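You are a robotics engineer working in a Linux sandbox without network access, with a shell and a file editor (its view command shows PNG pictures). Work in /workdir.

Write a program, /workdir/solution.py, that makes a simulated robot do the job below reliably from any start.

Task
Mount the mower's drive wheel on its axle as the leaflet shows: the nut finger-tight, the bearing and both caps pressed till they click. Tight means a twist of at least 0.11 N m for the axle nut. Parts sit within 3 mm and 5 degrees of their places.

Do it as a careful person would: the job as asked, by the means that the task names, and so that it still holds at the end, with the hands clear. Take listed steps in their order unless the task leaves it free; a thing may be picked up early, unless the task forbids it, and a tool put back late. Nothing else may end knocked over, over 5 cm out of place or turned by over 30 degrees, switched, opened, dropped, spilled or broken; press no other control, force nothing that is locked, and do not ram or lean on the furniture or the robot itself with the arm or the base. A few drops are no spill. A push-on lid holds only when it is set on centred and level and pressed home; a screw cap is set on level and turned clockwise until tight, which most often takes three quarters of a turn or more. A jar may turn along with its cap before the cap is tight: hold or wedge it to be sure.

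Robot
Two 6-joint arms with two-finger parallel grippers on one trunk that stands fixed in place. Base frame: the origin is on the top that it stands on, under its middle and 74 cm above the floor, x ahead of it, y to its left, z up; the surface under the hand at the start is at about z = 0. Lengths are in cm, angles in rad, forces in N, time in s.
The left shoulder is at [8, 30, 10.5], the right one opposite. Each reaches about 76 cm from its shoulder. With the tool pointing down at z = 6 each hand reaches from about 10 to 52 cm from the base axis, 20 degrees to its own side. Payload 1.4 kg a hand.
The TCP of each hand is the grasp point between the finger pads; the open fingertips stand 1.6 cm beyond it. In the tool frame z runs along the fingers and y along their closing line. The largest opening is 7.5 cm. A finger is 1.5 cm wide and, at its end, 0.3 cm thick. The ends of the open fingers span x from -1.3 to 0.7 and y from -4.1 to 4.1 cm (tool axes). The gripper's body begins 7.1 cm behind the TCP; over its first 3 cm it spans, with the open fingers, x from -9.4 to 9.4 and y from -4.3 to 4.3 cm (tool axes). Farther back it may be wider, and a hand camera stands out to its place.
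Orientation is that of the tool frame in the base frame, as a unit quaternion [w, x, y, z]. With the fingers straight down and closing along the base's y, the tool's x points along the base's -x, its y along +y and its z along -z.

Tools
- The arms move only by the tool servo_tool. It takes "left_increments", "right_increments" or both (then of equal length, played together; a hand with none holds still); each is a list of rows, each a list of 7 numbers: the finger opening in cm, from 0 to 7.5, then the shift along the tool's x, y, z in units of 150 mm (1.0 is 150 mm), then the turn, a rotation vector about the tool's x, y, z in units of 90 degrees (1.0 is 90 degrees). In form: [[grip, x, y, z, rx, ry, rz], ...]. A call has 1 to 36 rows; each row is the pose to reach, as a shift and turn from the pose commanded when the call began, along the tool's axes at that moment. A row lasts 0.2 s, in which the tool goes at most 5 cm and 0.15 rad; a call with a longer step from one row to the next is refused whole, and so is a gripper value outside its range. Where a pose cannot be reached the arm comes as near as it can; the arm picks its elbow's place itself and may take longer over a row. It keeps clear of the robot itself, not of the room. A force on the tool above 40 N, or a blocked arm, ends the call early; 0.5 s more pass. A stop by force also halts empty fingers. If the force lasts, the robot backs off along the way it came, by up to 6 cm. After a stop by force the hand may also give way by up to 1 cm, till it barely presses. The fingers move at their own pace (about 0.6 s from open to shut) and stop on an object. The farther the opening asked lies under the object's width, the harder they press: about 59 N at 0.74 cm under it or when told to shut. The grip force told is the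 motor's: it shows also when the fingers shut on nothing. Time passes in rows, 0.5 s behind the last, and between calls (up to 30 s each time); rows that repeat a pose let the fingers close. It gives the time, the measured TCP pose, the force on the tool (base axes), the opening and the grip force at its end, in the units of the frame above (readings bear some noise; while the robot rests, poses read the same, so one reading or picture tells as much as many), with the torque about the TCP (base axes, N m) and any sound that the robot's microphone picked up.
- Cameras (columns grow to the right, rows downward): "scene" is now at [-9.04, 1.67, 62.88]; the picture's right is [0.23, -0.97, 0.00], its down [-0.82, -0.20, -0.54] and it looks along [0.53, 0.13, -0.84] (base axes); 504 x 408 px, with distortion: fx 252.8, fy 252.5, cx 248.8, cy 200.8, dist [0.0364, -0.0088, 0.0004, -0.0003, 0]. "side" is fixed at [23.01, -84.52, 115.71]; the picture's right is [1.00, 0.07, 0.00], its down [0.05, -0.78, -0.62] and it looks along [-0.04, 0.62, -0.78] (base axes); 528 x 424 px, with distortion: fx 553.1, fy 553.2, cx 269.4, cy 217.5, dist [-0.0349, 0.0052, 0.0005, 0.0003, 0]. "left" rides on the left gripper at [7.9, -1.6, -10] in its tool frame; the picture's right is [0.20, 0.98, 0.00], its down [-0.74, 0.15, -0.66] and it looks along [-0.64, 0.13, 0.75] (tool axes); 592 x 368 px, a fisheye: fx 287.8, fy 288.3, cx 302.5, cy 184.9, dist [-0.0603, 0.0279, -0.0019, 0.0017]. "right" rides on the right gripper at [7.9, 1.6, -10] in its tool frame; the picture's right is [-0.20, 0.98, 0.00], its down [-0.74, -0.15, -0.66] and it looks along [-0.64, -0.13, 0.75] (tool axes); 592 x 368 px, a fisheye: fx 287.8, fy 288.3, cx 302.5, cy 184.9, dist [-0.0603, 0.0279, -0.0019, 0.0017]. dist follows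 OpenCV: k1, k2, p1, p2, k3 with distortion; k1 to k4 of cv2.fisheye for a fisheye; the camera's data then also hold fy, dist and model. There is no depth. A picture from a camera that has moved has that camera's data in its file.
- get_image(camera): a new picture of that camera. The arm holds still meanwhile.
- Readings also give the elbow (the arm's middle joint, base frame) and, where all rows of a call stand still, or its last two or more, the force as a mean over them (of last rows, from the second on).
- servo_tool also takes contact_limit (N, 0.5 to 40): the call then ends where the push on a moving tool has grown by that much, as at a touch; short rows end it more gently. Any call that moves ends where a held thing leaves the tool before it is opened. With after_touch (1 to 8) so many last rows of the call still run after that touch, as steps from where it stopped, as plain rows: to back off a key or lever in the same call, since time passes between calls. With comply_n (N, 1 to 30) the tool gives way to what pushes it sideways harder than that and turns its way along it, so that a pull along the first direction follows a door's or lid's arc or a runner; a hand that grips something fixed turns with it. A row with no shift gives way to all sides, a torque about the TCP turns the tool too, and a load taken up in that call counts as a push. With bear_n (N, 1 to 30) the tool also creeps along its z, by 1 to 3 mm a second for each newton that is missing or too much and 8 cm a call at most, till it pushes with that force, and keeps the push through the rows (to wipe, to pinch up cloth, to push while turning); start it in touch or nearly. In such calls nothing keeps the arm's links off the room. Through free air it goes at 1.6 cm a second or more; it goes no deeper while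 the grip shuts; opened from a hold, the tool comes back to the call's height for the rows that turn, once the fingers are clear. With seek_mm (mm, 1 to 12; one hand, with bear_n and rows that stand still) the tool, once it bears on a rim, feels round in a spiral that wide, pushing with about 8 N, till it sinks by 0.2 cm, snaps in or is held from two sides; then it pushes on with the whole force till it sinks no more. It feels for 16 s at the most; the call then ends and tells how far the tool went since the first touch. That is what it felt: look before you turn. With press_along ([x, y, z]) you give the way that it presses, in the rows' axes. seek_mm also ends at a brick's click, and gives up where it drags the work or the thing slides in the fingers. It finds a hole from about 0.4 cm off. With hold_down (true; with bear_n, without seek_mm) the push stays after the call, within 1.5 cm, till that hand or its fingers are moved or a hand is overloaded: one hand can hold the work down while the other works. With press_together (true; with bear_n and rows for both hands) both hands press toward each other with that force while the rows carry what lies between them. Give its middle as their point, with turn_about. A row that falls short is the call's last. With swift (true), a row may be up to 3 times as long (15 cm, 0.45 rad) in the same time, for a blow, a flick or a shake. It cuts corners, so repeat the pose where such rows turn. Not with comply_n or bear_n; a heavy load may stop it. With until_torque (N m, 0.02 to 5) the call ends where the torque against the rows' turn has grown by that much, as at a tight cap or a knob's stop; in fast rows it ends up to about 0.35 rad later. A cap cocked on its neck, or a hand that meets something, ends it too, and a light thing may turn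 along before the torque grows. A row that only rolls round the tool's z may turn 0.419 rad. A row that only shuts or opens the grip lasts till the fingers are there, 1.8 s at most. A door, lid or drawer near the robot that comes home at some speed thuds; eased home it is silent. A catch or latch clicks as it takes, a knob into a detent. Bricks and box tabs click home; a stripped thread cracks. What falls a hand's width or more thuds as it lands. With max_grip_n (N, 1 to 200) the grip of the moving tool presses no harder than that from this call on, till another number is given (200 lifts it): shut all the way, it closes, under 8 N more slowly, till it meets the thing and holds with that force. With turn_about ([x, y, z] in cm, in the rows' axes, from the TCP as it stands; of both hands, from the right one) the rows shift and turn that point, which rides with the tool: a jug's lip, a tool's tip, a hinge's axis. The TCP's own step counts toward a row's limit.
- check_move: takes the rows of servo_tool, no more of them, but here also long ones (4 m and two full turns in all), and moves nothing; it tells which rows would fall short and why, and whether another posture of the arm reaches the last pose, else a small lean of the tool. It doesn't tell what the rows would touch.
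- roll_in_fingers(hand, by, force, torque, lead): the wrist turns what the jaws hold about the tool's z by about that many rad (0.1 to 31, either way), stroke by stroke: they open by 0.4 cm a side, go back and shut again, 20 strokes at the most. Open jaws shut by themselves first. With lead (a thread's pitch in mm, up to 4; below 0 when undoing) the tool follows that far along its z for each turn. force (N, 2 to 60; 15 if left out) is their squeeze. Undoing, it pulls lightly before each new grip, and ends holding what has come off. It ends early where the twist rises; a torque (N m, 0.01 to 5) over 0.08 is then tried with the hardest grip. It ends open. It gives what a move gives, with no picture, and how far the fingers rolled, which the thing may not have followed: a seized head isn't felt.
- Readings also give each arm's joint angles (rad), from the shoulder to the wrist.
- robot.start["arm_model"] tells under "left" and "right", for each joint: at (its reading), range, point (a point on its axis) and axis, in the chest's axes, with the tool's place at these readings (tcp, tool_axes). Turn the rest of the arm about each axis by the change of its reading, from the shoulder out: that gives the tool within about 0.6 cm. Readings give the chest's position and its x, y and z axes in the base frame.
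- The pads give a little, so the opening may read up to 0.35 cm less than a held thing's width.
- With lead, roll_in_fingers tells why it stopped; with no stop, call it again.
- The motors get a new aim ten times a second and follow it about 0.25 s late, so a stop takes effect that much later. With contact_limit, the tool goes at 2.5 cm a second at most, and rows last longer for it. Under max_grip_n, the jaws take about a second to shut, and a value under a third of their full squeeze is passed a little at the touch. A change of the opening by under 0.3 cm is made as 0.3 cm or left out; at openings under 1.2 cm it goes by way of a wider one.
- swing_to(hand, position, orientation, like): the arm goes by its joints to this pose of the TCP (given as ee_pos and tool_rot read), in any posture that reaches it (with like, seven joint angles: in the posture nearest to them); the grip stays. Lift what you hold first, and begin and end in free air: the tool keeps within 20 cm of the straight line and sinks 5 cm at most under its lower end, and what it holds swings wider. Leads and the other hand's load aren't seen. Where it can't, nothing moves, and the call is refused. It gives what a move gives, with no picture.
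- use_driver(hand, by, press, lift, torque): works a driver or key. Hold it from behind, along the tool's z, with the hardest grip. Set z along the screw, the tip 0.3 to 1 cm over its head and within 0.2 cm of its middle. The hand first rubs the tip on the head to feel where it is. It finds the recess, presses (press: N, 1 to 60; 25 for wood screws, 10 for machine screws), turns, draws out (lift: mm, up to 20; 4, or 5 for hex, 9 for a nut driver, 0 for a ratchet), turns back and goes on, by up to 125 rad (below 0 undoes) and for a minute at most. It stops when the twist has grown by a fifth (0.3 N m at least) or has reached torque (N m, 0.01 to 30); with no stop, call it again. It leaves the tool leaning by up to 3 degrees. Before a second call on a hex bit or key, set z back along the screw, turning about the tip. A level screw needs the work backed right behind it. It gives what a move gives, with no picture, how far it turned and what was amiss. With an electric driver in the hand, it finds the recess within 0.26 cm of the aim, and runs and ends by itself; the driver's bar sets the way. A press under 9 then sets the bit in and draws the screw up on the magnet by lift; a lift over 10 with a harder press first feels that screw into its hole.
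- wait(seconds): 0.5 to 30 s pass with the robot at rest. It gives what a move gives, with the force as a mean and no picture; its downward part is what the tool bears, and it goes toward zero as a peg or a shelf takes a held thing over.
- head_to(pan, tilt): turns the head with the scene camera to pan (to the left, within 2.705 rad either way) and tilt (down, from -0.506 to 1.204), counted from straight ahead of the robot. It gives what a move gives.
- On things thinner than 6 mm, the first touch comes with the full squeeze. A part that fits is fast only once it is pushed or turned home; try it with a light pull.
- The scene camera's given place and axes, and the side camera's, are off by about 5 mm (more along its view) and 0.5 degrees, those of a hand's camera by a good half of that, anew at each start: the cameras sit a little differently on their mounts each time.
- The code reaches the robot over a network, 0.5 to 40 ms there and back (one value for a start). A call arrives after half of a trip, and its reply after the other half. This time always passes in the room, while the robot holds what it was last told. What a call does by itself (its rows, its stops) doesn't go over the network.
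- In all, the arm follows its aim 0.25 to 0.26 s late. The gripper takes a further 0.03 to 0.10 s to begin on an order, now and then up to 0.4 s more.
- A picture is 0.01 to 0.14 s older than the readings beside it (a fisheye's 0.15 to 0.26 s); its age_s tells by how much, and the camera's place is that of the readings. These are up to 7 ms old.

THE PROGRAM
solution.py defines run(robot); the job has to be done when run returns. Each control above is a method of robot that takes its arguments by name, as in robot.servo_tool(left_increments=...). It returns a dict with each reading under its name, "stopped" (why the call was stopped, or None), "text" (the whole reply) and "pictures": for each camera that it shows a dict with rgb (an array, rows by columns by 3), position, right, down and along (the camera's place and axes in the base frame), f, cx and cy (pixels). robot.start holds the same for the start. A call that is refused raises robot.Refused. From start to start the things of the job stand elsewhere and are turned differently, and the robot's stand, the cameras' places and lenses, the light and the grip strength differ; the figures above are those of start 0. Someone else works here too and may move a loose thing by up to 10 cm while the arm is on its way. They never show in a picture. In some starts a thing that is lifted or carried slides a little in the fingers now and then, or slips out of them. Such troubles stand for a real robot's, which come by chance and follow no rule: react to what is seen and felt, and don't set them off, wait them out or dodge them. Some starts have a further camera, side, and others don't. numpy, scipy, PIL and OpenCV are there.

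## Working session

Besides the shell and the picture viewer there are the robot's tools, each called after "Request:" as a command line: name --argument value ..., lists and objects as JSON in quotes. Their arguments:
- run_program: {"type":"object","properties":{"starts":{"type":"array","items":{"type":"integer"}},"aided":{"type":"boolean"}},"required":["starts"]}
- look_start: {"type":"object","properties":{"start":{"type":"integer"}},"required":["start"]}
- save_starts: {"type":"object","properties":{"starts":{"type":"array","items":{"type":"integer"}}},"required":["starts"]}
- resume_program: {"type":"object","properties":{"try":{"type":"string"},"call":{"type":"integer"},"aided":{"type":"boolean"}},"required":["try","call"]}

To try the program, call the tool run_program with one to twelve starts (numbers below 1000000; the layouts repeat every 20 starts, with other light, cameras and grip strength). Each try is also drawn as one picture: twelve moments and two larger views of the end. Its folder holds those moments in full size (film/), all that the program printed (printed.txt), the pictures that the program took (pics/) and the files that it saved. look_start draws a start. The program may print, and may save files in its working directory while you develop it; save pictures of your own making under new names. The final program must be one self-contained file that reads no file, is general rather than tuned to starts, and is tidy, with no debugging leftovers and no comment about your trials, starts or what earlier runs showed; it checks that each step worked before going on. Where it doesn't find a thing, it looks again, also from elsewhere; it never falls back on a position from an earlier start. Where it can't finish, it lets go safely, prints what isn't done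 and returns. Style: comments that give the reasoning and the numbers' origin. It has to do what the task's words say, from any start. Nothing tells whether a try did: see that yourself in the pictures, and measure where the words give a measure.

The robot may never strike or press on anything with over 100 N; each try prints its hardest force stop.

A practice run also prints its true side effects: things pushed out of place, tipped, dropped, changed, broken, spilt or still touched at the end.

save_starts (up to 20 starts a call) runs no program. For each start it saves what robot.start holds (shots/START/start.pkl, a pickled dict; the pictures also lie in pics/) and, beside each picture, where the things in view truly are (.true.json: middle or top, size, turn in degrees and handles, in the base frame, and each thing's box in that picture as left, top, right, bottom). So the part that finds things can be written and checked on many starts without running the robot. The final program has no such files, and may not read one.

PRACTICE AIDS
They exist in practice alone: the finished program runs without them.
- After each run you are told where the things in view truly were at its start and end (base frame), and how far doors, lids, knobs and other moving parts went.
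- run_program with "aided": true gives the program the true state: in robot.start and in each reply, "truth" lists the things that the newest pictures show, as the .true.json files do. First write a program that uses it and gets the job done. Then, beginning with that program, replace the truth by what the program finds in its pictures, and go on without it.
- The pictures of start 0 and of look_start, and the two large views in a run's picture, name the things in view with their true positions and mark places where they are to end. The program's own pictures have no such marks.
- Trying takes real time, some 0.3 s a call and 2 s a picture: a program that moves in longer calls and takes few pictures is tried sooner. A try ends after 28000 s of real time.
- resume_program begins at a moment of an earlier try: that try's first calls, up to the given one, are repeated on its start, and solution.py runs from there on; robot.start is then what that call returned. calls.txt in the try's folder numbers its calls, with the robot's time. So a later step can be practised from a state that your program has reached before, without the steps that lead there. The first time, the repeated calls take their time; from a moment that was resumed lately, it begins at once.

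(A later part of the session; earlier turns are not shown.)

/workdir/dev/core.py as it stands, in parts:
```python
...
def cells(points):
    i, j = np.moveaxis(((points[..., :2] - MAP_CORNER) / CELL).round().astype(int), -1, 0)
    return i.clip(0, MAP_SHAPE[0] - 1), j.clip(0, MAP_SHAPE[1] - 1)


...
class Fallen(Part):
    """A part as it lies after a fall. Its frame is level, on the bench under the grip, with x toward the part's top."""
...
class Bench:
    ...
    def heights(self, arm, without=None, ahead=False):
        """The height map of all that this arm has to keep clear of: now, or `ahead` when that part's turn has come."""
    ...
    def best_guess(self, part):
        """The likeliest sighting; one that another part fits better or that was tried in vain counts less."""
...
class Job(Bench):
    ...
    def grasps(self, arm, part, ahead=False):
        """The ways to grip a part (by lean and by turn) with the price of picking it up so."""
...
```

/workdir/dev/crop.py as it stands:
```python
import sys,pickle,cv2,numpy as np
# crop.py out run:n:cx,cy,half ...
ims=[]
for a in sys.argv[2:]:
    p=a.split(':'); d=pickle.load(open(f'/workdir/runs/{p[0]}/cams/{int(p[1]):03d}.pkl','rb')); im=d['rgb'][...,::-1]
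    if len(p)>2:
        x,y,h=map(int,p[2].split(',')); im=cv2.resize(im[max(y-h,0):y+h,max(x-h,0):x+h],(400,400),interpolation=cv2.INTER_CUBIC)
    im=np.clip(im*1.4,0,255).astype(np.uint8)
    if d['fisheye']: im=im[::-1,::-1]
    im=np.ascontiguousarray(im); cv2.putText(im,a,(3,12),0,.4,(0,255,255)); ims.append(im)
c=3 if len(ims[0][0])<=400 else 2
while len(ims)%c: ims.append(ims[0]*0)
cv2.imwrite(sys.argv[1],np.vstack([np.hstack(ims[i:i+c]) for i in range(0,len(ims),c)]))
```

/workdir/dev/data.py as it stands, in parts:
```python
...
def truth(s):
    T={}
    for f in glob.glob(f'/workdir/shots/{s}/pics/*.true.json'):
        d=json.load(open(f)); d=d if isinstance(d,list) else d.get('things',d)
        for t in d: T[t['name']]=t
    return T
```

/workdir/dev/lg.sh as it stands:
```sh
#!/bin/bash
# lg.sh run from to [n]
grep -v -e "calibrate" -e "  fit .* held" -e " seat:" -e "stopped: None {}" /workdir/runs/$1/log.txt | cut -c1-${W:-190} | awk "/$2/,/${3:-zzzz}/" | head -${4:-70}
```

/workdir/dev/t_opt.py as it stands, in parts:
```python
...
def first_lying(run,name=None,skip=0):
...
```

View /tmp/m.png

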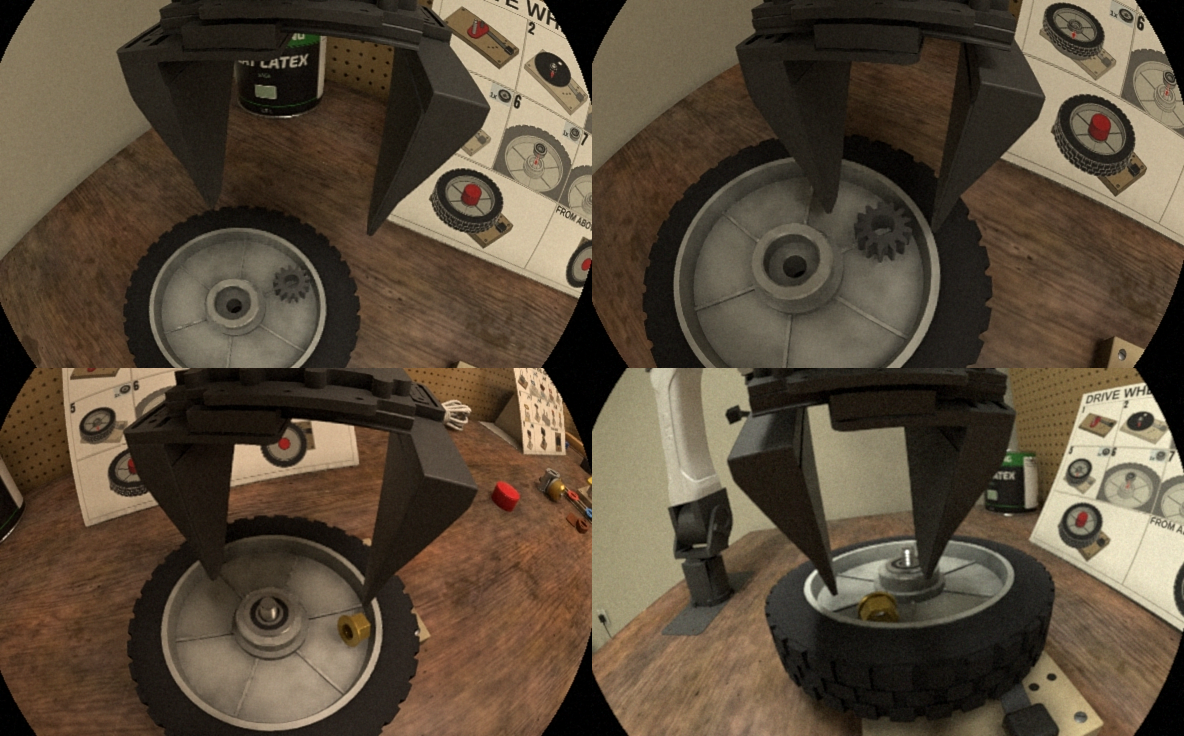

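```bash
cd /workdir && cat > /tmp/t1.py <<'EOF'
import sys; sys.path.insert(0,'/workdir/dev')
from t_opt import *
job,arm,part,pose,cams=first_lying('038_start13','axle nut')
f=Fallen(part,pose); job.places[f]=f.rests
print(job.base.at,'radius',f.radius,'shape',f.shape,'tips',f.tips,'clear',f.clearance, f.rests.at, job.mounted)
for a in job.arms:
    g,p=job.grasps(a,f); print(a.side); print(np.round(p[:,np.isfinite(p).any(0)]))
h=job.heights(arm,f); i,j=cells(f.rests.at[:2]); print(np.round(h[i-20:i+21:2,j-20:j+21:2],1))
print(job.clutter[i-20:i+21:2,j-20:j+21:2].max())
job,arm,part,pose,cams=first_lying('038_start0','pinion gear')
print(job.places[WHEEL].at, cams[0].truth['drive wheel'], job.best_guess(WHEEL))
i,j=cells(job.places[WHEEL].at[:2]);print(job.clutter[i-40:i+41:4,j-40:j+41:4])
EOF
python3 /tmp/t1.py
```

```text
[32.731 16.259 -0.008 -0.   ] radius 1.4050210439643482 shape [(np.float64(1.4050210439643482), np.float64(5.402266979780508), np.float64(7.602667397142713))] tips 5.702266979780508 clear 2.600400417362205 [30.368 11.089 -1.457  0.   ] {<core.Part object at 0x7f0524d4c410>, <core.Part object at 0x7f05265374d0>, <core.Wheel object at 0x7f05265370e0>, <core.Part object at 0x7f05251de520>, <core.Part object at 0x7f0524d4c550>}
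left
[[225.]
 [234.]
 [243.]
 [254.]
 [264.]
 [275.]
 [366.]
 [ inf]
 [ inf]]
right
[[ inf]
 [ inf]
 [222.]
 [214.]
 [213.]
 [215.]
 [217.]
 [ inf]
 [ inf]]
[[0.  0.  0.  0.  0.  0.  0.  0.  7.1 7.1 7.1 7.1 7.1 7.1 7.1 7.1 7.1 7.1 7.1 7.1 7.1]
 [0.  0.  0.  0.  0.  0.  0.  7.1 7.1 7.1 7.1 7.1 7.1 7.1 7.1 7.1 7.1 7.1 7.1 7.1 7.1]
 [0.  0.  0.  0.  0.  0.  7.1 7.1 7.1 7.1 7.1 7.1 7.1 7.1 7.1 7.1 7.1 7.1 7.1 5.6 5.6]
 [0.  0.  0.  0.  0.  7.1 7.1 7.1 7.1 7.1 7.1 7.1 7.1 7.1 7.1 5.6 5.6 5.6 5.6 5.6 5.6]
 [0.  0.  0.  0.  7.1 7.1 7.1 7.1 7.1 7.1 7.1 7.1 7.1 7.1 5.6 5.6 5.6 5.6 5.6 5.6 5.6]
 [0.  0.  0.  0.  7.1 7.1 7.1 7.1 7.1 7.1 7.1 7.1 5.6 5.6 5.6 5.6 5.6 5.6 5.6 5.6 5.6]
 [0.  0.  0.  7.1 7.1 7.1 7.1 7.1 7.1 7.1 7.1 5.6 5.6 5.6 5.6 5.6 5.6 5.6 5.6 5.6 5.6]
 [1.8 1.8 1.8 7.1 7.1 7.1 7.1 7.1 7.1 7.1 7.1 5.6 5.6 5.6 5.6 5.6 5.6 5.6 5.6 5.6 5.6]
 [1.8 1.8 7.1 7.1 7.1 7.1 7.1 7.1 7.1 7.1 5.6 5.6 5.6 5.6 5.6 5.6 5.6 5.6 5.6 5.6 5.6]
 [1.8 1.8 7.1 7.1 7.1 7.1 7.1 7.1 7.1 5.6 5.6 5.6 5.6 5.6 5.6 5.6 5.6 5.6 5.6 5.6 5.6]
 [1.8 1.8 7.1 7.1 7.1 7.1 7.1 7.1 7.1 5.6 5.6 5.6 5.6 5.6 5.6 5.6 5.6 5.6 5.6 7.1 7.1]
 [1.8 7.1 7.1 7.1 7.1 7.1 7.1 7.1 5.6 5.6 5.6 5.6 5.6 5.6 5.6 5.6 5.6 5.6 7.1 7.1 7.1]
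 [1.8 7.1 7.1 7.1 7.1 7.1 7.1 7.1 5.6 5.6 5.6 5.6 5.6 5.6 5.6 5.6 5.6 7.1 7.1 7.3 7.3]
 [1.8 7.1 7.1 7.1 7.1 7.1 7.1 7.1 5.6 5.6 5.6 5.6 5.6 5.6 5.6 5.6 7.1 7.1 7.3 7.3 7.3]
 [1.8 7.1 7.1 7.1 7.1 7.1 7.1 7.1 5.6 5.6 5.6 5.6 5.6 5.6 5.6 5.6 7.1 7.1 7.3 7.3 8.5]
 [1.8 7.1 7.1 7.1 7.1 7.1 7.1 7.1 5.6 5.6 5.6 5.6 5.6 5.6 5.6 5.6 7.1 7.1 7.3 7.3 8.5]
 [1.8 7.1 7.1 7.1 7.1 7.1 7.1 7.1 5.6 5.6 5.6 5.6 5.6 5.6 5.6 5.6 7.1 7.1 7.3 7.3 8.5]
 [1.8 7.1 7.1 7.1 7.1 7.1 7.1 7.1 5.6 5.6 5.6 5.6 5.6 5.6 5.6 5.6 7.1 7.1 7.3 7.3 7.3]
 [1.8 7.1 7.1 7.1 7.1 7.1 7.1 7.1 5.6 5.6 5.6 5.6 5.6 5.6 5.6 5.6 5.6 7.1 7.1 7.1 7.3]
 [1.8 1.8 7.1 7.1 7.1 7.1 7.1 7.1 5.6 5.6 5.6 5.6 5.6 5.6 5.6 5.6 5.6 5.6 7.1 7.1 7.1]
 [3.4 1.8 7.1 7.1 7.1 7.1 7.1 7.1 7.1 5.6 5.6 5.6 5.6 5.6 5.6 5.6 5.6 5.6 5.6 7.1 7.1]]
0.0
[31.219 44.863  0.     0.   ] {'name': 'drive wheel', 'centre': [29.0, 44.9, 2.2], 'size': [19.8, 19.8, 4.4], 'yaw': -28.0, 'tilt': 0, 'foot_top_z': [0.0, 4.4]} (np.float64(0.6258785534956626), array([31.219, 44.863]))
[[ 0.   0.   0.   0.   0.   0.   0.   0.   0.   0.   0.   0.   0.   0.   0.   0.   0.   0.   0.   0.   0. ]
 [ 0.   0.   0.   0.   0.   0.   0.   0.   0.   0.   0.   0.   0.   0.   0.   0.   0.   0.   0.   0.   0. ]
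 [ 0.   0.   0.   0.   0.   0.   0.   0.  15.  12.  12.   7.   5.   2.  12.  12.   9.   5.   0.   0.   0. ]
 [ 0.   0.   0.   0.   0.   0.   0.  19.  19.  15.  12.   9.   7.   3.5  1.  12.  12.   9.   7.   0.   0. ]
 [ 0.   0.   0.   0.   0.   0.  19.  19.  19.  19.  15.  12.   9.   7.   3.5  2.  12.   9.   7.   5.   0. ]
 [ 0.   0.   0.   0.   0.  19.  19.  19.  19.  19.  15.  15.  12.   9.   5.   3.5  1.   9.   7.   5.   5. ]
 [ 0.   0.   0.   0.  19.  19.  19.  19.  19.  19.  15.  15.  15.  12.   9.   5.   2.   1.   7.   7.   5. ]
 [ 0.   0.   0.  19.  19.  19.  19.  19.  19.  15.  15.  15.  15.  12.  12.   7.   5.   1.   1.   7.   5. ]
 [ 0.   0.   0.  19.  19.  19.  19.  19.  15.  15.  15.  15.  15.  12.  12.   9.   7.   3.5  1.   7.   7. ]
 [ 0.   0.   0.   0.  19.  19.  19.  15.  15.  15.  15.  15.  12.  12.  12.  12.   9.   7.   3.5  2.   5. ]
 [ 0.   0.   0.   0.  15.  15.  15.  15.  15.  15.  15.  12.  12.  12.  12.   9.   9.   7.   5.   2.   1. ]
 [ 0.   0.   0.   0.  15.  15.  15.  15.  15.  12.  12.  12.  12.  12.  12.   9.   9.   7.   7.   5.   1. ]
 [ 0.   0.   0.   0.  12.  12.  12.  12.  12.  12.  12.  12.  12.  12.   9.   9.   9.   7.   7.   5.   5. ]
 [ 0.   0.   0.   0.  12.  12.  12.  12.  12.  12.  12.  12.  12.   9.   9.   9.   7.   7.   7.   5.   5. ]
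 [ 0.   0.   0.   0.   9.   9.  12.  12.  12.  12.  12.   9.   9.   9.   9.   9.   7.   7.   5.   5.   3.5]
 [ 0.   0.   0.   0.   0.   7.   9.   9.   9.   9.   9.   9.   9.   9.   7.   7.   7.   5.   5.   5.   3.5]
 [ 0.   0.   0.   0.   0.   0.   7.   7.   9.   7.   9.   7.   7.   7.   7.   7.   5.   5.   5.   3.5  3.5]
 [ 0.   0.   0.   0.   0.   0.   5.   5.   7.   7.   7.   7.   7.   7.   5.   5.   5.   5.   3.5  3.5  2. ]
 [ 0.   0.   0.   0.   0.   0.   0.   3.5  5.   5.   5.   5.   5.   5.   5.   3.5  5.   3.5  3.5  2.   2. ]
 [ 0.   0.   0.   0.   0.   0.   0.   0.   2.   3.5  3.5  3.5  3.5  3.5  3.5  3.5  3.5  3.5  2.   2.   1. ]
 [ 0.   0.   0.   0.   0.   0.   0.   0.   1.   1.   2.   3.5  3.5  3.5  3.5  2.   2.   1.   2.   1.   0. ]]
```

```bash
cd /workdir && W=200 dev/lg.sh 038_start2 "INJECT DROP hub cap" zzzz 32; W=200 dev/lg.sh 038_start3 "INJECT DROP hub cap" zzzz 32
```

```text
[462 893s] INJECT DROP hub cap [32.3 37.  14.7]
[463 894s] TROUBLE hub cap injected drop
[466 898s]   travel left 2 [[32.3, 37.0, 13.5]]
[468 900s]   seat moved [ 0.02 -0.01 -0.07 -0.01  0.27 -0.  ] 67
[468 900s]   fit 117 pic 92 seated hub cap: share 0.19 seen 1.00 [32.38 36.9   6.    0.02  0.26  0.68]
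[468 900s]   seated [ 0.   -0.06 -0.03  0.03 -0.    0.  ]
[468 900s]   travel left 8 [[32.5, 37.1, 12.0]]
[470 904s]   travel left 23 [[32.5, 37.1, 12.0], [32.1, 37.0, 15.5], [32.5, 37.1, 12.0]]
[473 910s]   travel left 10 [[32.5, 37.1, 12.0]]
[475 914s] WHERE hub cap [32.5 37.1 12.1]
[475 914s] TRUTH hub cap [32.0, 40.9, 7.8] 65.0 152 [5.1, 10.6]
[475 914s]   candidate [34.  42.8  8.2] 0.7 [0.37 0.41 0.41]
[475 914s]   candidate [31.3 32.4  5.5] -4.6 [0.31 0.31 0.28]
[475 914s]   candidate [28.5 35.2  8. ] -5.5 [0.29 0.37 0.26]
[475 914s]   candidate [35.3 44.3  2.5] -4.0 [0.34 0.2  0.29]
[476 914s]   travel left 34 [[11.2, 49.3, 15.0]]
[483 931s]   travel left 6 [[16.0, 47.3, 16.0]]
[485 933s]   travel left 13 [[23.3, 40.0, 16.0]]
[487 936s]   travel left 13 [[26.0, 30.0, 16.0]]
[489 939s]   travel left 15 [[22.4, 18.5, 16.0]]
[491 942s]   travel left 15 [[12.8, 11.2, 16.0]]
[493 945s]   travel left 60 [[12.8, 11.2, 16.0], [11.2, 49.3, 15.0], [11.2, 49.3, 15.0]]
[495 951s]   travel right 6 [[16.0, -47.3, 16.0]]
[497 954s]   travel right 13 [[16.0, -47.3, 16.0], [23.3, -40.0, 16.0], [23.3, -40.0, 16.0]]
[499 957s]   travel right 13 [[26.0, -30.0, 16.0]]
[501 959s]   travel right 15 [[22.4, -18.5, 16.0]]
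[503 962s]   travel right 15 [[12.8, -11.2, 16.0]]
[505 966s]   travel right 64 [[12.8, -11.2, 16.0], [11.2, -49.3, 15.0], [11.2, -49.3, 15.0]]
[513 978s] TRUTH hub cap [32.0, 40.9, 7.8] 65.0 152 [5.1, 10.6]
[513 978s] TROUBLE hub cap the hub cap is nowhere to be seen
[513 978s]   travel left 30 [[11.2, 49.3, 15.0], [32.3, 37.0, 13.5], [32.3, 37.0, 13.5]]
[515 981s]   seat moved [ 0.06 -0.02 -0.07 -0.04  0.13 -0.  ] 64
[618 1156s] INJECT DROP hub cap [27.8 14.3 14.4]
[619 1157s] TROUBLE hub cap injected drop
[622 1161s]   travel left 5 [[31.5, 16.2, 13.5]]
[624 1163s]   seat moved [ 0.11  0.02 -0.11  0.04  0.19 -0.  ] 70
[624 1163s]   fit 148 pic 117 seated hub cap: share 0.00 seen 1.00 [31.16 15.72  5.99  0.04  0.19  0.04]
[624 1163s]   seated [-0.46 -0.46 -0.   -0.   -0.   -0.  ]
[624 1163s]   travel left 10 [[31.5, 16.2, 13.5], [27.8, 14.4, 12.0], [27.8, 14.4, 12.0]]
[626 1167s]   travel left 20 [[27.8, 14.4, 12.0], [27.8, 14.4, 12.0], [27.8, 14.4, 12.0]]
[629 1173s]   travel left 10 [[27.8, 14.4, 12.0]]
[631 1177s] WHERE hub cap [27.8 14.4 11.9]
[631 1177s] TRUTH hub cap [27.6, 14.1, 8.5] -101.0 2 [6.9, 10.1]
[631 1177s]   candidate [28.  14.6  5.8] 2.9 [0.5  0.31 0.44]
[631 1177s]   candidate [37.7  8.6  4.3] -9.2 [0.17 0.05 0.13]
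[631 1177s]   candidate [23.2  6.5  2.5] -4.0 [0.29 0.24 0.26]
[631 1177s]   candidate [28.6  4.1  4.4] -5.3 [0.39 0.1  0.28]
[632 1177s]   travel left 58 [[27.8, 14.4, 15.5], [11.2, 49.3, 15.0], [11.2, 49.3, 15.0]]
[639 1196s]   travel left 6 [[16.0, 47.3, 16.0]]
[641 1198s]   travel left 13 [[23.3, 40.0, 16.0]]
[643 1201s]   travel left 13 [[26.0, 30.0, 16.0]]
[645 1204s]   travel left 15 [[22.4, 18.5, 16.0]]
[647 1207s]   travel left 15 [[12.8, 11.2, 16.0]]
[649 1210s]   travel left 60 [[12.8, 11.2, 16.0], [11.2, 49.3, 15.0], [11.2, 49.3, 15.0]]
[651 1217s]   travel right 6 [[16.0, -47.3, 16.0]]
[653 1219s]   travel right 13 [[23.3, -40.0, 16.0]]
[655 1222s]   travel right 13 [[26.0, -30.0, 16.0]]
[657 1225s]   travel right 15 [[22.4, -18.5, 16.0]]
[659 1228s]   travel right 15 [[12.8, -11.2, 16.0]]
[661 1231s]   travel right 61 [[12.8, -11.2, 16.0], [11.2, -49.3, 15.0], [11.2, -49.3, 15.0]]
[669 1243s] TRUTH hub cap [27.6, 14.1, 8.5] -101.0 2 [6.9, 10.1]
[669 1243s] TROUBLE hub cap the hub cap is nowhere to be seen
[669 1243s]   travel left 53 [[11.2, 49.3, 15.0], [31.5, 16.2, 13.5], [31.5, 16.2, 13.5]]
[671 1248s]   seat moved [ 0.05 -0.07 -0.08  0.06  0.19  0.  ] 68
```

```bash
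cd /workdir && python3 dev/crop.py /tmp/m.png 038_start2:93 038_start2:94 038_start2:95 038_start3:118 038_start3:119 038_start3:120
```

```text
(no output)
```

View /tmp/m.png

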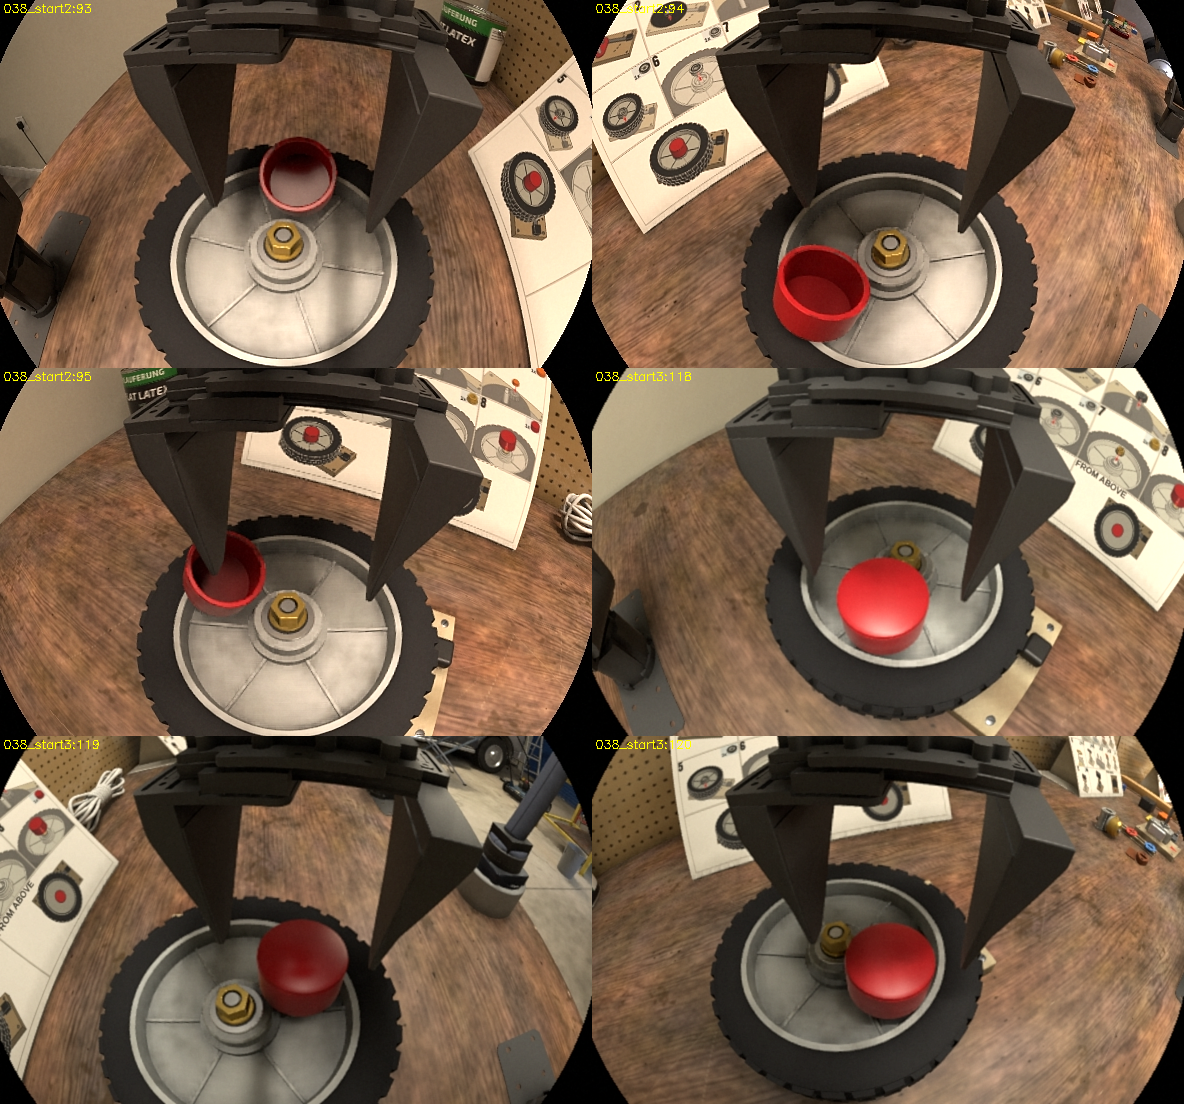

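```bash
cd /workdir && W=170 dev/lg.sh 038_start5 "INJECT DROP dust" "saved before_pinion_gear" 90 | grep -v "lower\|travel"
```

```text
[120 224s] INJECT DROP dust shield [29.7  4.6 13.6]
[121 225s]    call servo_tool {} stopped: None {'heard': 'thud'}
[121 225s] TROUBLE dust shield injected drop
[126 231s]   seat moved [-0.    0.06 -0.01 -0.03  0.02  0.08] 120
[126 231s]   fit 36 pic 44 seated dust shield: share 0.24 seen 0.90 [25.64 15.92  2.29  0.04  0.09  0.04]
[126 231s]   seated [-0.41  0.24  0.02  0.07  0.07  0.01]
[133 245s] WHERE dust shield [29.8  4.7 11.5]
[133 245s] TRUTH dust shield [33.8, 1.5, 3.0] -149.0 18 [-0.6, 6.5]
[133 245s]   candidate [33.   1.1  2.2] 54.6 [0.91 0.86 0.75]
[133 245s]   fit 37 pic 45 lying dust shield 65: share 0.91 seen 0.94 [ 33.03   1.12   2.22   4.11  18.22 -59.16]
[133 245s]   fit 38 pic 46 lying dust shield 51: share 0.86 seen 1.00 [ 33.11   1.3    2.3    5.2   17.89 -52.02]
[133 245s]   fit 39 pic 47 lying dust shield 47: share 0.75 seen 1.00 [ 33.08   1.3    2.26   4.58  17.98 -54.65]
[133 245s]   fit 40 pic 45 fallen dust shield: share 0.94 seen 0.94 [ 33.25   0.97  -0.1   -0.13  -0.33 -42.88]
[133 245s]   fit 41 pic 46 fallen dust shield: share 0.83 seen 1.00 [ 33.28   1.1   -0.02  -0.29  -0.01 -42.94]
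[133 245s]   fit 42 pic 47 fallen dust shield: share 0.78 seen 1.00 [ 33.36   1.12  -0.13   0.38  -0.53 -39.85]
[134 245s] choose fallen dust shield 33 left False lean 8
[137 263s]   settled 1 [-0.02 -0.12  0.15  0.08  0.37  0.11] lag [ 6.4 18.3 -2.6 -0.8  1.4  2.5]
[138 263s]   fit 43 pic 48 fallen dust shield: share 0.81 seen 0.83 [ 33.29   1.02  -0.08  -0.55  -0.04 -44.6 ]
[140 266s]   settled 1 [ 0.03 -0.06 -0.02  0.19  0.08  0.24] lag [ 7.4 22.7  1.6 -6.9 -0.9 -1.2]
[142 267s]   load moved [ 0.    0.1  -0.03  0.86 -0.01  2.06] opening 2.45
[144 270s]   load moved [ 0.    0.01 -0.    0.09 -0.05  0.17] opening 2.45
[147 275s]   load moved [-0.   -0.    0.   -0.12  0.22  0.64] opening 2.45
[159 300s] WHERE dust shield [42.1 30.1  0. ]
[159 300s] TRUTH dust shield [42.6, 30.4, 0.8] -113.0 0 [0.0, 1.6]
[159 300s]   candidate [42.3 29.9  0.1] 37.7 [0.85 0.95 0.45]
[159 300s]   fit 47 pic 52 lying dust shield 57: share 0.85 seen 0.89 [ 42.26  29.93   0.07   0.19  -0.77 103.88]
[159 300s]   fit 48 pic 53 lying dust shield 53: share 0.95 seen 0.72 [ 42.09  30.11   0.08  -0.19  -0.09 100.  ]
[159 300s]   fit 49 pic 54 lying dust shield 3: share 0.45 seen 0.24 [42.42 30.22  0.05 -4.02  4.77 99.86]
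[159 300s] TRUTH dust shield [42.6, 30.4, 0.8] -113.0 0 [0.0, 1.6]
[160 300s] choose dust shield 19 left True lean 0
[163 318s]   fit 50 pic 55 dust shield: share 0.77 seen 0.88 [ 42.15  30.22   0.04   0.04   0.52 170.43]
[164 318s] choose dust shield 17 left True lean 0
[166 321s]   fit 51 pic 56 dust shield: share 0.66 seen 0.89 [ 42.15  30.21   0.06  -0.03   0.08 161.33]
[167 321s] choose dust shield 17 left True lean 0
[169 324s]   fit 52 pic 57 dust shield: share 0.67 seen 0.88 [ 42.15  30.22   0.05   0.12   0.44 164.1 ]
[170 324s] choose dust shield 17 left True lean 0
[170 324s] TROUBLE dust shield the turn of the dust shield is not to be made out
[173 329s] TRUTH dust shield [42.6, 30.4, 0.8] -113.0 0 [0.0, 1.6]
[174 329s] choose dust shield 17 left True lean 0
[176 332s]   fit 53 pic 58 dust shield: share 0.71 seen 0.93 [ 42.15  30.03   0.07  -0.08   0.17 -19.83]
[177 332s] choose dust shield 17 left True lean 0
[179 334s]   fit 54 pic 59 dust shield: share 0.75 seen 0.91 [ 42.15  30.03   0.07   0.1    0.12 -23.22]
[180 334s] choose dust shield 17 left True lean 0
[182 337s]   fit 55 pic 60 dust shield: share 0.75 seen 0.92 [ 42.16  30.03   0.01   0.04   0.25 158.97]
[183 337s] choose dust shield 17 left True lean 0
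[183 337s] TROUBLE dust shield the turn of the dust shield is not to be made out
[186 342s] TRUTH dust shield [42.6, 30.4, 0.8] -113.0 0 [0.0, 1.6]
[187 342s] choose dust shield 17 left True lean 0
[189 345s]   fit 56 pic 61 dust shield: share 0.65 seen 0.89 [ 42.17  30.08   0.06   0.11  -0.14 155.33]
[190 345s] choose dust shield 17 left True lean 0
[192 348s]   fit 57 pic 62 dust shield: share 0.78 seen 0.90 [ 42.19  30.11   0.05  -0.24   0.17 -23.3 ]
[193 348s] choose dust shield 29 left True lean 0
[195 350s]   fit 58 pic 63 dust shield: share 0.83 seen 0.90 [ 42.18  30.1    0.04  -0.19   0.15 -23.55]
[196 350s] choose dust shield 29 left True lean 0
[196 350s] TROUBLE dust shield the turn of the dust shield is not to be made out
[199 356s] TRUTH dust shield [42.6, 30.4, 0.8] -113.0 0 [0.0, 1.6]
[200 356s] choose dust shield 29 left True lean 0
[202 359s]   fit 59 pic 64 dust shield: share 0.78 seen 0.91 [ 42.17  30.06   0.05   0.01   0.08 -23.25]
[203 359s] choose dust shield 28 left False lean 0
[207 366s]   settled 1 [-0.02 -0.02  0.08  0.4   0.03 -0.06] lag [13.2 18.6  3.3 -8.2  5.5  1. ]
[208 366s]   fit 60 pic 65 dust shield: share 0.71 seen 0.87 [ 42.16  30.07   0.01  -0.26   0.29 -23.73]
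[212 370s]   settled 3 [-0.    0.04 -0.08 -0.24 -0.25 -0.13] lag [12.3 19.7 -4.  -2.3 12.3  3.7]
[214 372s]   load moved [-0.08  0.01 -0.01  0.04  0.16  0.12] opening 2.31
[215 374s]    call servo_tool {} stopped: stopped in row 7 (left hand): the held thing left the tool; the commanded pose is now the measured one {}
[215 374s] TROUBLE dust shield the left arm was stopped: stopped in row 7 (left hand): the held thing left the tool; the commanded pose is now the measured one
[220 383s]   seat moved [-0.07  0.01 -0.03  0.19  0.11 -0.2 ] 130
```

```bash
cd /workdir && W=170 dev/lg.sh 038_start5 "INJECT DROP pinion cap" zzzz 170 | grep -v "travel"
```

```text
[405 683s] INJECT DROP pinion cap [30.8 15.2 14.9]
[406 684s] TROUBLE pinion cap injected drop
[411 690s]   seat moved [-0.07 -0.06 -0.02  0.14  0.11 -0.26] 127
[411 690s]   fit 112 pic 109 seated pinion cap: share 0.26 seen 1.00 [30.46 15.78  3.93  0.13  0.1  -0.33]
[411 690s]   seated [-0.53  0.26 -0.04 -0.01 -0.01  0.  ]
[418 704s] WHERE pinion cap [30.9 15.2 13.2]
[418 704s] TRUTH pinion cap [28.9, -6.7, 0.9] -57.0 90 [-0.2, 2.1]
[418 704s]   candidate [28.8  7.9  1.8] 3.2 [0.83 0.33 0.48]
[418 704s]   candidate [32.3  8.3  2.8] 3.3 [0.48 0.41 0.54]
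[418 704s]   candidate [31.8 11.6  2.7] -3.5 [0.3  0.3  0.29]
[418 704s]   candidate [33.9 14.2  2.7] -0.1 [0.39 0.48 0.35]
[423 720s] believe pinion cap [28.6 -6.9] 0.8
[431 740s] WHERE pinion cap [28.6 -6.9  0. ]
[431 740s] TRUTH pinion cap [28.9, -6.7, 0.9] -57.0 90 [-0.2, 2.1]
[431 740s]   candidate [28.9 -6.9  0.8] 28.5 [0.74 0.83 0.94]
[431 740s]   candidate [32.3  2.8  2.9] -0.4 [0.85 0.3  0.53]
[431 740s]   candidate [29.1  3.2  2.7] -1.4 [0.5  0.5  0.39]
[431 740s]   candidate [23.3  3.3  2.7] -0.8 [0.46 0.7  0.46]
[431 740s]   fit 113 pic 115 lying pinion cap 23: share 0.74 seen 1.00 [  28.92   -6.89    0.85  106.44   33.09 -109.64]
[431 740s]   fit 114 pic 116 lying pinion cap 28: share 0.83 seen 1.00 [  28.96   -6.85    0.87  109.7    30.93 -110.16]
[431 740s]   fit 115 pic 117 lying pinion cap 34: share 0.94 seen 1.00 [  28.72   -6.8     0.95  109.24   32.21 -108.15]
[431 740s]   fit 116 pic 115 fallen pinion cap: share 0.57 seen 1.00 [  28.48   -7.15   -0.17   -0.03   -0.01 -145.01]
[431 740s]   fit 117 pic 116 fallen pinion cap: share 0.85 seen 1.00 [  28.56   -7.18   -0.3    -0.2    -0.07 -148.18]
[431 740s]   fit 118 pic 117 fallen pinion cap: share 0.94 seen 1.00 [  28.26   -7.09   -0.08   -0.04   -0.01 -147.08]
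[432 740s] choose fallen pinion cap 19 right False lean 16
[434 752s]   settled 0 [ 0.17 -0.05  0.25  0.1   0.12  0.35] lag [0. 0. 0. 0. 0. 0.]
[435 752s]   fit 119 pic 118 fallen pinion cap: share 0.69 seen 1.00 [  28.47   -7.11   -0.19    0.19    0.06 -150.27]
[437 755s]   settled 1 [-0.   -0.03 -0.06  0.07 -0.02 -0.16] lag [ 0.3  5.4  4.2 -3.6  2.8  8.2]
[439 757s]   load moved [-0.   -0.04 -0.    0.02  0.11  1.08] opening 1.77
[441 759s]   load moved [ 0.01 -0.01  0.01  0.04  0.02  0.33] opening 1.77
[444 764s]   load moved [ 0.01  0.01 -0.21 -0.12  0.36  0.03] opening 1.77
[445 766s]   lower 1.30 at [ 0.05 -0.02  1.41 -0.4   0.78  0.78] F [0.0, 0.0, 2.0]
[446 767s]   lower 0.60 at [ 0.02  0.03  0.57 -0.14  0.14  0.24] F [-0.5, 0.6, 1.3]
[447 769s]   lower -0.30 at [ 0.04  0.02 -0.33  0.01  0.19  0.18] F [-1.2, -0.2, 1.1]
[457 790s] WHERE pinion cap [21. -3.  0.]
[457 790s] TRUTH pinion cap [21.7, -2.9, 0.5] -52.0 180 [0.0, 1.0]
[457 790s]   candidate [21.4 -3.3  1. ] 43.7 [0.99 0.85 1.  ]
[457 790s]   candidate [12.8  2.6  1.2] 10.1 [0.61 0.   0.63]
[457 790s]   candidate [28.8  7.9  2.8] 1.9 [0.46 0.65 0.48]
[457 790s]   candidate [11.9 -7.1  3.9] 0.5 [0.3  0.52 1.  ]
[457 790s]   fit 123 pic 122 lying pinion cap 46: share 0.99 seen 1.00 [  21.38   -3.28    1.     -0.02 -174.6   -12.34]
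[457 790s]   fit 124 pic 123 lying pinion cap 37: share 0.85 seen 1.00 [ 21.34  -3.32   0.99   0.02 165.96  -8.01]
[457 790s]   fit 125 pic 124 lying pinion cap 47: share 1.00 seen 1.00 [ 21.19  -3.33   1.05  -0.01 173.28   8.6 ]
[457 790s]   fit 126 pic 122 fallen pinion cap: share 0.81 seen 1.00 [21.5  -3.35  0.33  0.01  0.12 41.95]
[457 790s]   fit 127 pic 123 fallen pinion cap: share 0.78 seen 1.00 [21.28 -3.21  0.14  0.    0.05 43.67]
[457 790s]   fit 128 pic 124 fallen pinion cap: share 0.97 seen 1.00 [21.21 -3.29  0.12 -0.03 -0.05 47.65]
[458 790s]    check left hand would fall short: row 5, 6, 7 (row 5: the arm would meet the other arm; short by 2.9 cm and 0.087 rad; no clear posture reaches the last pos
[458 790s] choose fallen pinion cap 94 left False lean 40
[464 815s]   settled 1 [ 0.08 -0.1   0.03  0.02  0.03 -0.12] lag [  4.4  12.   13.1 -11.9  -1.5   1.8]
[465 815s]   fit 129 pic 125 fallen pinion cap: share 0.60 seen 1.00 [21.06 -3.33  0.13 -0.09  0.3  47.75]
[467 818s]   settled 1 [-0.07 -0.05 -0.03  0.27  0.34 -0.1 ] lag [  9.5  13.7  13.8 -12.    7.4  12.9]
[469 819s]   load moved [-0.08 -0.02 -0.1  -0.01  0.16 -0.02] opening 1.63
[471 821s]   load moved [-0.   -0.    0.02  0.05  0.02  0.07] opening 1.63
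[475 830s]   load moved [ 0.02 -0.07  0.28  0.61  1.11  6.46] opening 1.63
[476 831s]   lower 1.30 at [-0.14  0.21  2.04  0.64 -0.15  0.62] F [-4.0, -0.9, 0.5]
[477 833s]   lower 0.60 at [-0.07  0.33  1.18  0.89 -0.13  0.36] F [-0.6, 0.5, 1.9]
[478 834s]   lower 0.20 at [ 0.03  0.18  0.42  0.48 -0.25 -0.12] F [0.9, 1.5, 1.9]
[480 837s]   lower -0.70 at [ 0.05  0.14  0.25  0.49 -0.34 -0.38] F [-1.7, 1.3, 6.0]
[485 849s] WHERE pinion cap [42.1 20.9  0. ]
[485 849s] TRUTH pinion cap [42.2, 19.8, 0.5] 85.0 180 [0.0, 1.0]
[485 849s]   candidate [41.8 19.7  1. ] 36.5 [0.84]
[485 849s]   candidate [33.6 16.   2.7] 4.2 [0.43]
[485 849s]   candidate [51.1 24.7  0.9] 0.8 [0.46]
[485 849s]   candidate [53.4 19.6  0.8] 1.7 [0.61]
[485 849s]   fit 133 pic 129 lying pinion cap 36: share 0.84 seen 1.00 [ 41.84  19.66   1.03   0.11 178.46  -5.17]
[485 849s]   fit 134 pic 129 fallen pinion cap: share 0.87 seen 1.00 [ 41.84  19.65   0.06  -0.05   0.04 -66.25]
[486 849s] choose fallen pinion cap 97 left False lean 40
[489 858s]   settled 1 [ 0.12 -0.05  0.11  0.06  0.17  0.09] lag [ 3.  14.5  7.8 -3.7  1.8 -1.6]
[490 858s]   fit 135 pic 130 fallen pinion cap: share 0.82 seen 1.00 [ 41.86  19.05  -0.04   0.39   0.33 -67.22]
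[492 861s]   settled 1 [ 0.07 -0.02 -0.   -0.33 -0.01  0.02] lag [  4.   11.5  13.8 -11.    9.7   5.3]
[494 863s]   load moved [ 0.11 -0.04 -0.09 -0.03  1.55 -0.02] opening 1.73
[496 865s]   load moved [ 0.01 -0.02 -0.01 -0.18  0.61 -0.14] opening 1.73
[500 873s]   load moved [ 0.03 -0.03  0.05  0.16 -0.46 -1.44] opening 1.73
[501 875s]   lower 1.30 at [ 0.2   0.33  2.22  1.06 -0.75 -0.33] F [0.8, -0.3, 2.5]
[502 877s]   lower 0.60 at [ 0.1   0.04  0.79  0.35 -0.45  0.03] F [-0.6, 0.0, 0.5]
[503 878s]   lower 0.20 at [ 0.05  0.12  0.58  0.41 -0.2   0.13] F [0.9, -0.1, 1.9]
[505 881s]   lower -0.70 at [ 0.05  0.16 -0.15  0.27 -0.04  0.09] F [0.3, 0.3, 3.3]
[510 894s] WHERE pinion cap [42.2 21.   0. ]
[510 894s] TRUTH pinion cap [43.0, 19.7, 0.5] -114.0 180 [0.0, 1.0]
[510 894s]   candidate [42.5 19.3  0.9] 40.5 [0.93]
[510 894s]   candidate [33.1 12.   2.9] 8.5 [0.5]
[510 894s]   candidate [33.7 18.3  2.8] 1.7 [0.41]
[510 894s]   candidate [33.8 23.1  2.7] 0.9 [0.35]
[510 894s]   fit 139 pic 134 lying pinion cap 40: share 0.93 seen 1.00 [  42.54   19.35    0.9     1.99 -177.99   11.1 ]
[510 894s]   fit 140 pic 134 fallen pinion cap: share 0.91 seen 1.00 [  42.54   19.25   -0.09   -0.04   -0.01 -102.66]
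[511 894s] choose fallen pinion cap 99 left False lean 24
[514 904s]   settled 1 [-0.02 -0.08  0.11  0.24  0.12  0.22] lag [-1.2 14.2 12.5 -6.6  8.2 -3.4]
[515 904s]   fit 141 pic 135 fallen pinion cap: share 0.68 seen 1.00 [ 42.62  19.53   0.56  -0.06   0.23 -99.23]
[518 907s]   settled 2 [-0.   -0.04 -0.03  0.08 -0.18  0.26] lag [-1.6 19.2  0.4 -4.2  4.5  7.4]
[520 909s]   load moved [-0.07  0.08  0.03  0.12  0.16  0.15] opening 1.63
[522 911s]   load moved [-0.01 -0.01 -0.07  0.15  0.18  0.16] opening 1.63
[525 916s]   load moved [-0.   -0.05  0.05  0.34  0.18  1.66] opening 1.63
[526 918s]   lower 1.30 at [ 0.25  0.22  1.95  0.74 -0.26  0.04] F [-1.9, -0.4, 0.4]
[527 920s]   lower 0.60 at [ 0.13  0.2   1.09  0.6  -0.41  0.26] F [-0.4, -1.3, 2.0]
[528 921s]   lower 0.20 at [ 0.02 -0.04  0.25 -0.18 -0.07 -0.02] F [0.9, -1.4, 0.9]
[530 924s]   lower -0.70 at [ 0.16 -0.03  0.06 -0.05 -0.75 -0.15] F [-1.1, 1.7, 5.5]
[532 927s] TRUTH pinion cap [43.3, 19.6, 0.5] -52.0 180 [0.0, 1.0]
[532 927s] TROUBLE pinion cap the pinion cap does not stand upright yet
[537 936s] WHERE pinion cap [42.1 20.8  0. ]
[537 936s] TRUTH pinion cap [43.3, 19.6, 0.5] -52.0 180 [0.0, 1.0]
[537 936s]   candidate [42.9 19.4  1.1] 35.9 [0.84]
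[537 936s]   candidate [33.8 12.8  2.8] 11.3 [0.56]
[537 936s]   candidate [33.7 18.   2.6] 5.0 [0.59]
[537 936s]   candidate [50.6 22.5  0.8] -3.2 [0.35]
[537 936s]   fit 145 pic 139 lying pinion cap 36: share 0.84 seen 1.00 [ 42.86  19.36   1.11   0.02 179.11  -0.14]
[537 936s]   fit 146 pic 139 fallen pinion cap: share 0.79 seen 1.00 [42.84 19.43  0.18  0.05 -0.   -5.59]
[538 936s] choose fallen pinion cap 98 left False lean 40
[541 946s]   settled 1 [ 0.06 -0.    0.06  0.04  0.01 -0.05] lag [ 4.1 12.2 11.5 -7.1  5.5 -0.3]
[542 946s]   fit 147 pic 140 fallen pinion cap: share 0.75 seen 1.00 [42.75 19.23  0.06 -0.18  0.24 -5.14]
[543 948s]   settled 0 [ 0.09 -0.02 -0.01  0.35 -0.03  0.47] lag [ 4.1 12.2 11.5 -7.1  5.5 -0.3]
[545 949s]   load moved [ 0.07 -0.06 -0.13 -0.38 -0.37 -0.05] opening 1.63
[547 951s]   load moved [ 0.01  0.01  0.   -0.01 -0.15  0.  ] opening 1.63
[548 951s]    check left hand would fall short: row 5, 6, 7 (row 5: joint 6 at its end (1 is at the shoulder); short by 3.8 cm and 2.845 rad; another posture of the arm r
[552 964s]   load moved [ 0.   -0.03  0.01  0.16  0.07 -0.72] opening 1.63
[553 966s]   lower 1.30 at [ 0.18 -0.04  1.47 -0.13 -0.61 -0.09] F [-0.5, -0.5, 1.4]
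[554 967s]   lower 0.60 at [ 0.12  0.06  0.81 -0.07 -0.5   0.06] F [-0.1, -0.1, 0.5]
[555 969s]   lower 0.20 at [ 0.09 -0.03  0.22  0.03 -0.25  0.1 ] F [-0.7, -0.4, 2.1]
[557 971s]   lower -0.70 at [ 0.23 -0.02  0.01  0.26 -0.86  0.17] F [-0.5, -0.5, 5.2]
[566 989s] WHERE pinion cap [15.2 57.   0. ]
[566 989s] TRUTH pinion cap [15.9, 56.9, 1.0] -147.0 107 [-0.3, 2.2]
[566 989s]   candidate [15.7 57.   1. ] 18.3 [0.72 0.81 0.48]
[566 989s]   candidate [17.3 50.1  0.9] -3.9 [0.33 0.44 0.48]
[566 989s]   candidate [ 8.  61.7  1. ] -9.9 [0.19 0.28 0.31]
[566 989s]   candidate [12.7 54.   0.9] -7.9 [0.28 0.41 0.3 ]
[566 989s]   fit 151 pic 144 lying pinion cap 22: share 0.72 seen 1.00 [  15.69   56.97    0.98  112.34   -0.59 -139.09]
[566 989s]   fit 152 pic 145 lying pinion cap 26: share 0.81 seen 1.00 [  15.65   56.98    1.    112.6     5.32 -133.56]
[566 989s]   fit 153 pic 146 lying pinion cap 6: share 0.48 seen 1.00 [  15.57   57.11    0.95  119.26   15.41 -119.61]
[566 989s]   fit 154 pic 144 fallen pinion cap: share 0.63 seen 1.00 [  15.17   56.97    0.01   -0.34   -0.05 -179.85]
[566 989s]   fit 155 pic 145 fallen pinion cap: share 0.81 seen 1.00 [ 15.02  56.93   0.16  -0.14  -0.   179.62]
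[566 989s]   fit 156 pic 146 fallen pinion cap: share 0.59 seen 1.00 [  15.02   56.98    0.04   -0.18    0.01 -179.05]
[567 989s] choose fallen pinion cap 22 left False lean 0
[570 1006s]   settled 1 [-0.12 -0.05 -0.   -0.01 -0.46 -0.18] lag [-4.1  4.8  1.1 -2.4  7.4  0.1]
[571 1006s]   fit 157 pic 147 fallen pinion cap: share 0.53 seen 1.00 [ 14.69  57.17  -0.45   0.49   0.01 178.54]
[573 1008s]   settled 1 [-0.07 -0.05 -0.    0.12 -0.23  0.05] lag [-4.4  6.   1.9 -2.7 13.6  2.3]
[575 1010s]   load moved [-0.02  0.11 -0.82 -0.06 -0.    0.27] opening 1.73
[577 1012s]   load moved [-0.01 -0.02 -0.05  0.14 -0.07 -0.47] opening 1.73
[578 1012s]    check left hand would fall short: row 5 (row 5: joint 6 at its end (1 is at the shoulder); short by 5.0 cm and 3.718 rad; another posture of the arm reache
[582 1024s]   load moved [-0.01  0.   -0.51  0.18  0.12 -1.45] opening 1.73
[583 1026s]   lower 1.30 at [ 0.27  0.24  2.26  0.71 -1.26 -0.59] F [0.2, 1.2, 1.5]
[584 1028s]   lower 0.60 at [ 0.19  0.14  1.02  0.38 -0.4   0.21] F [0.9, 0.1, 1.6]
```

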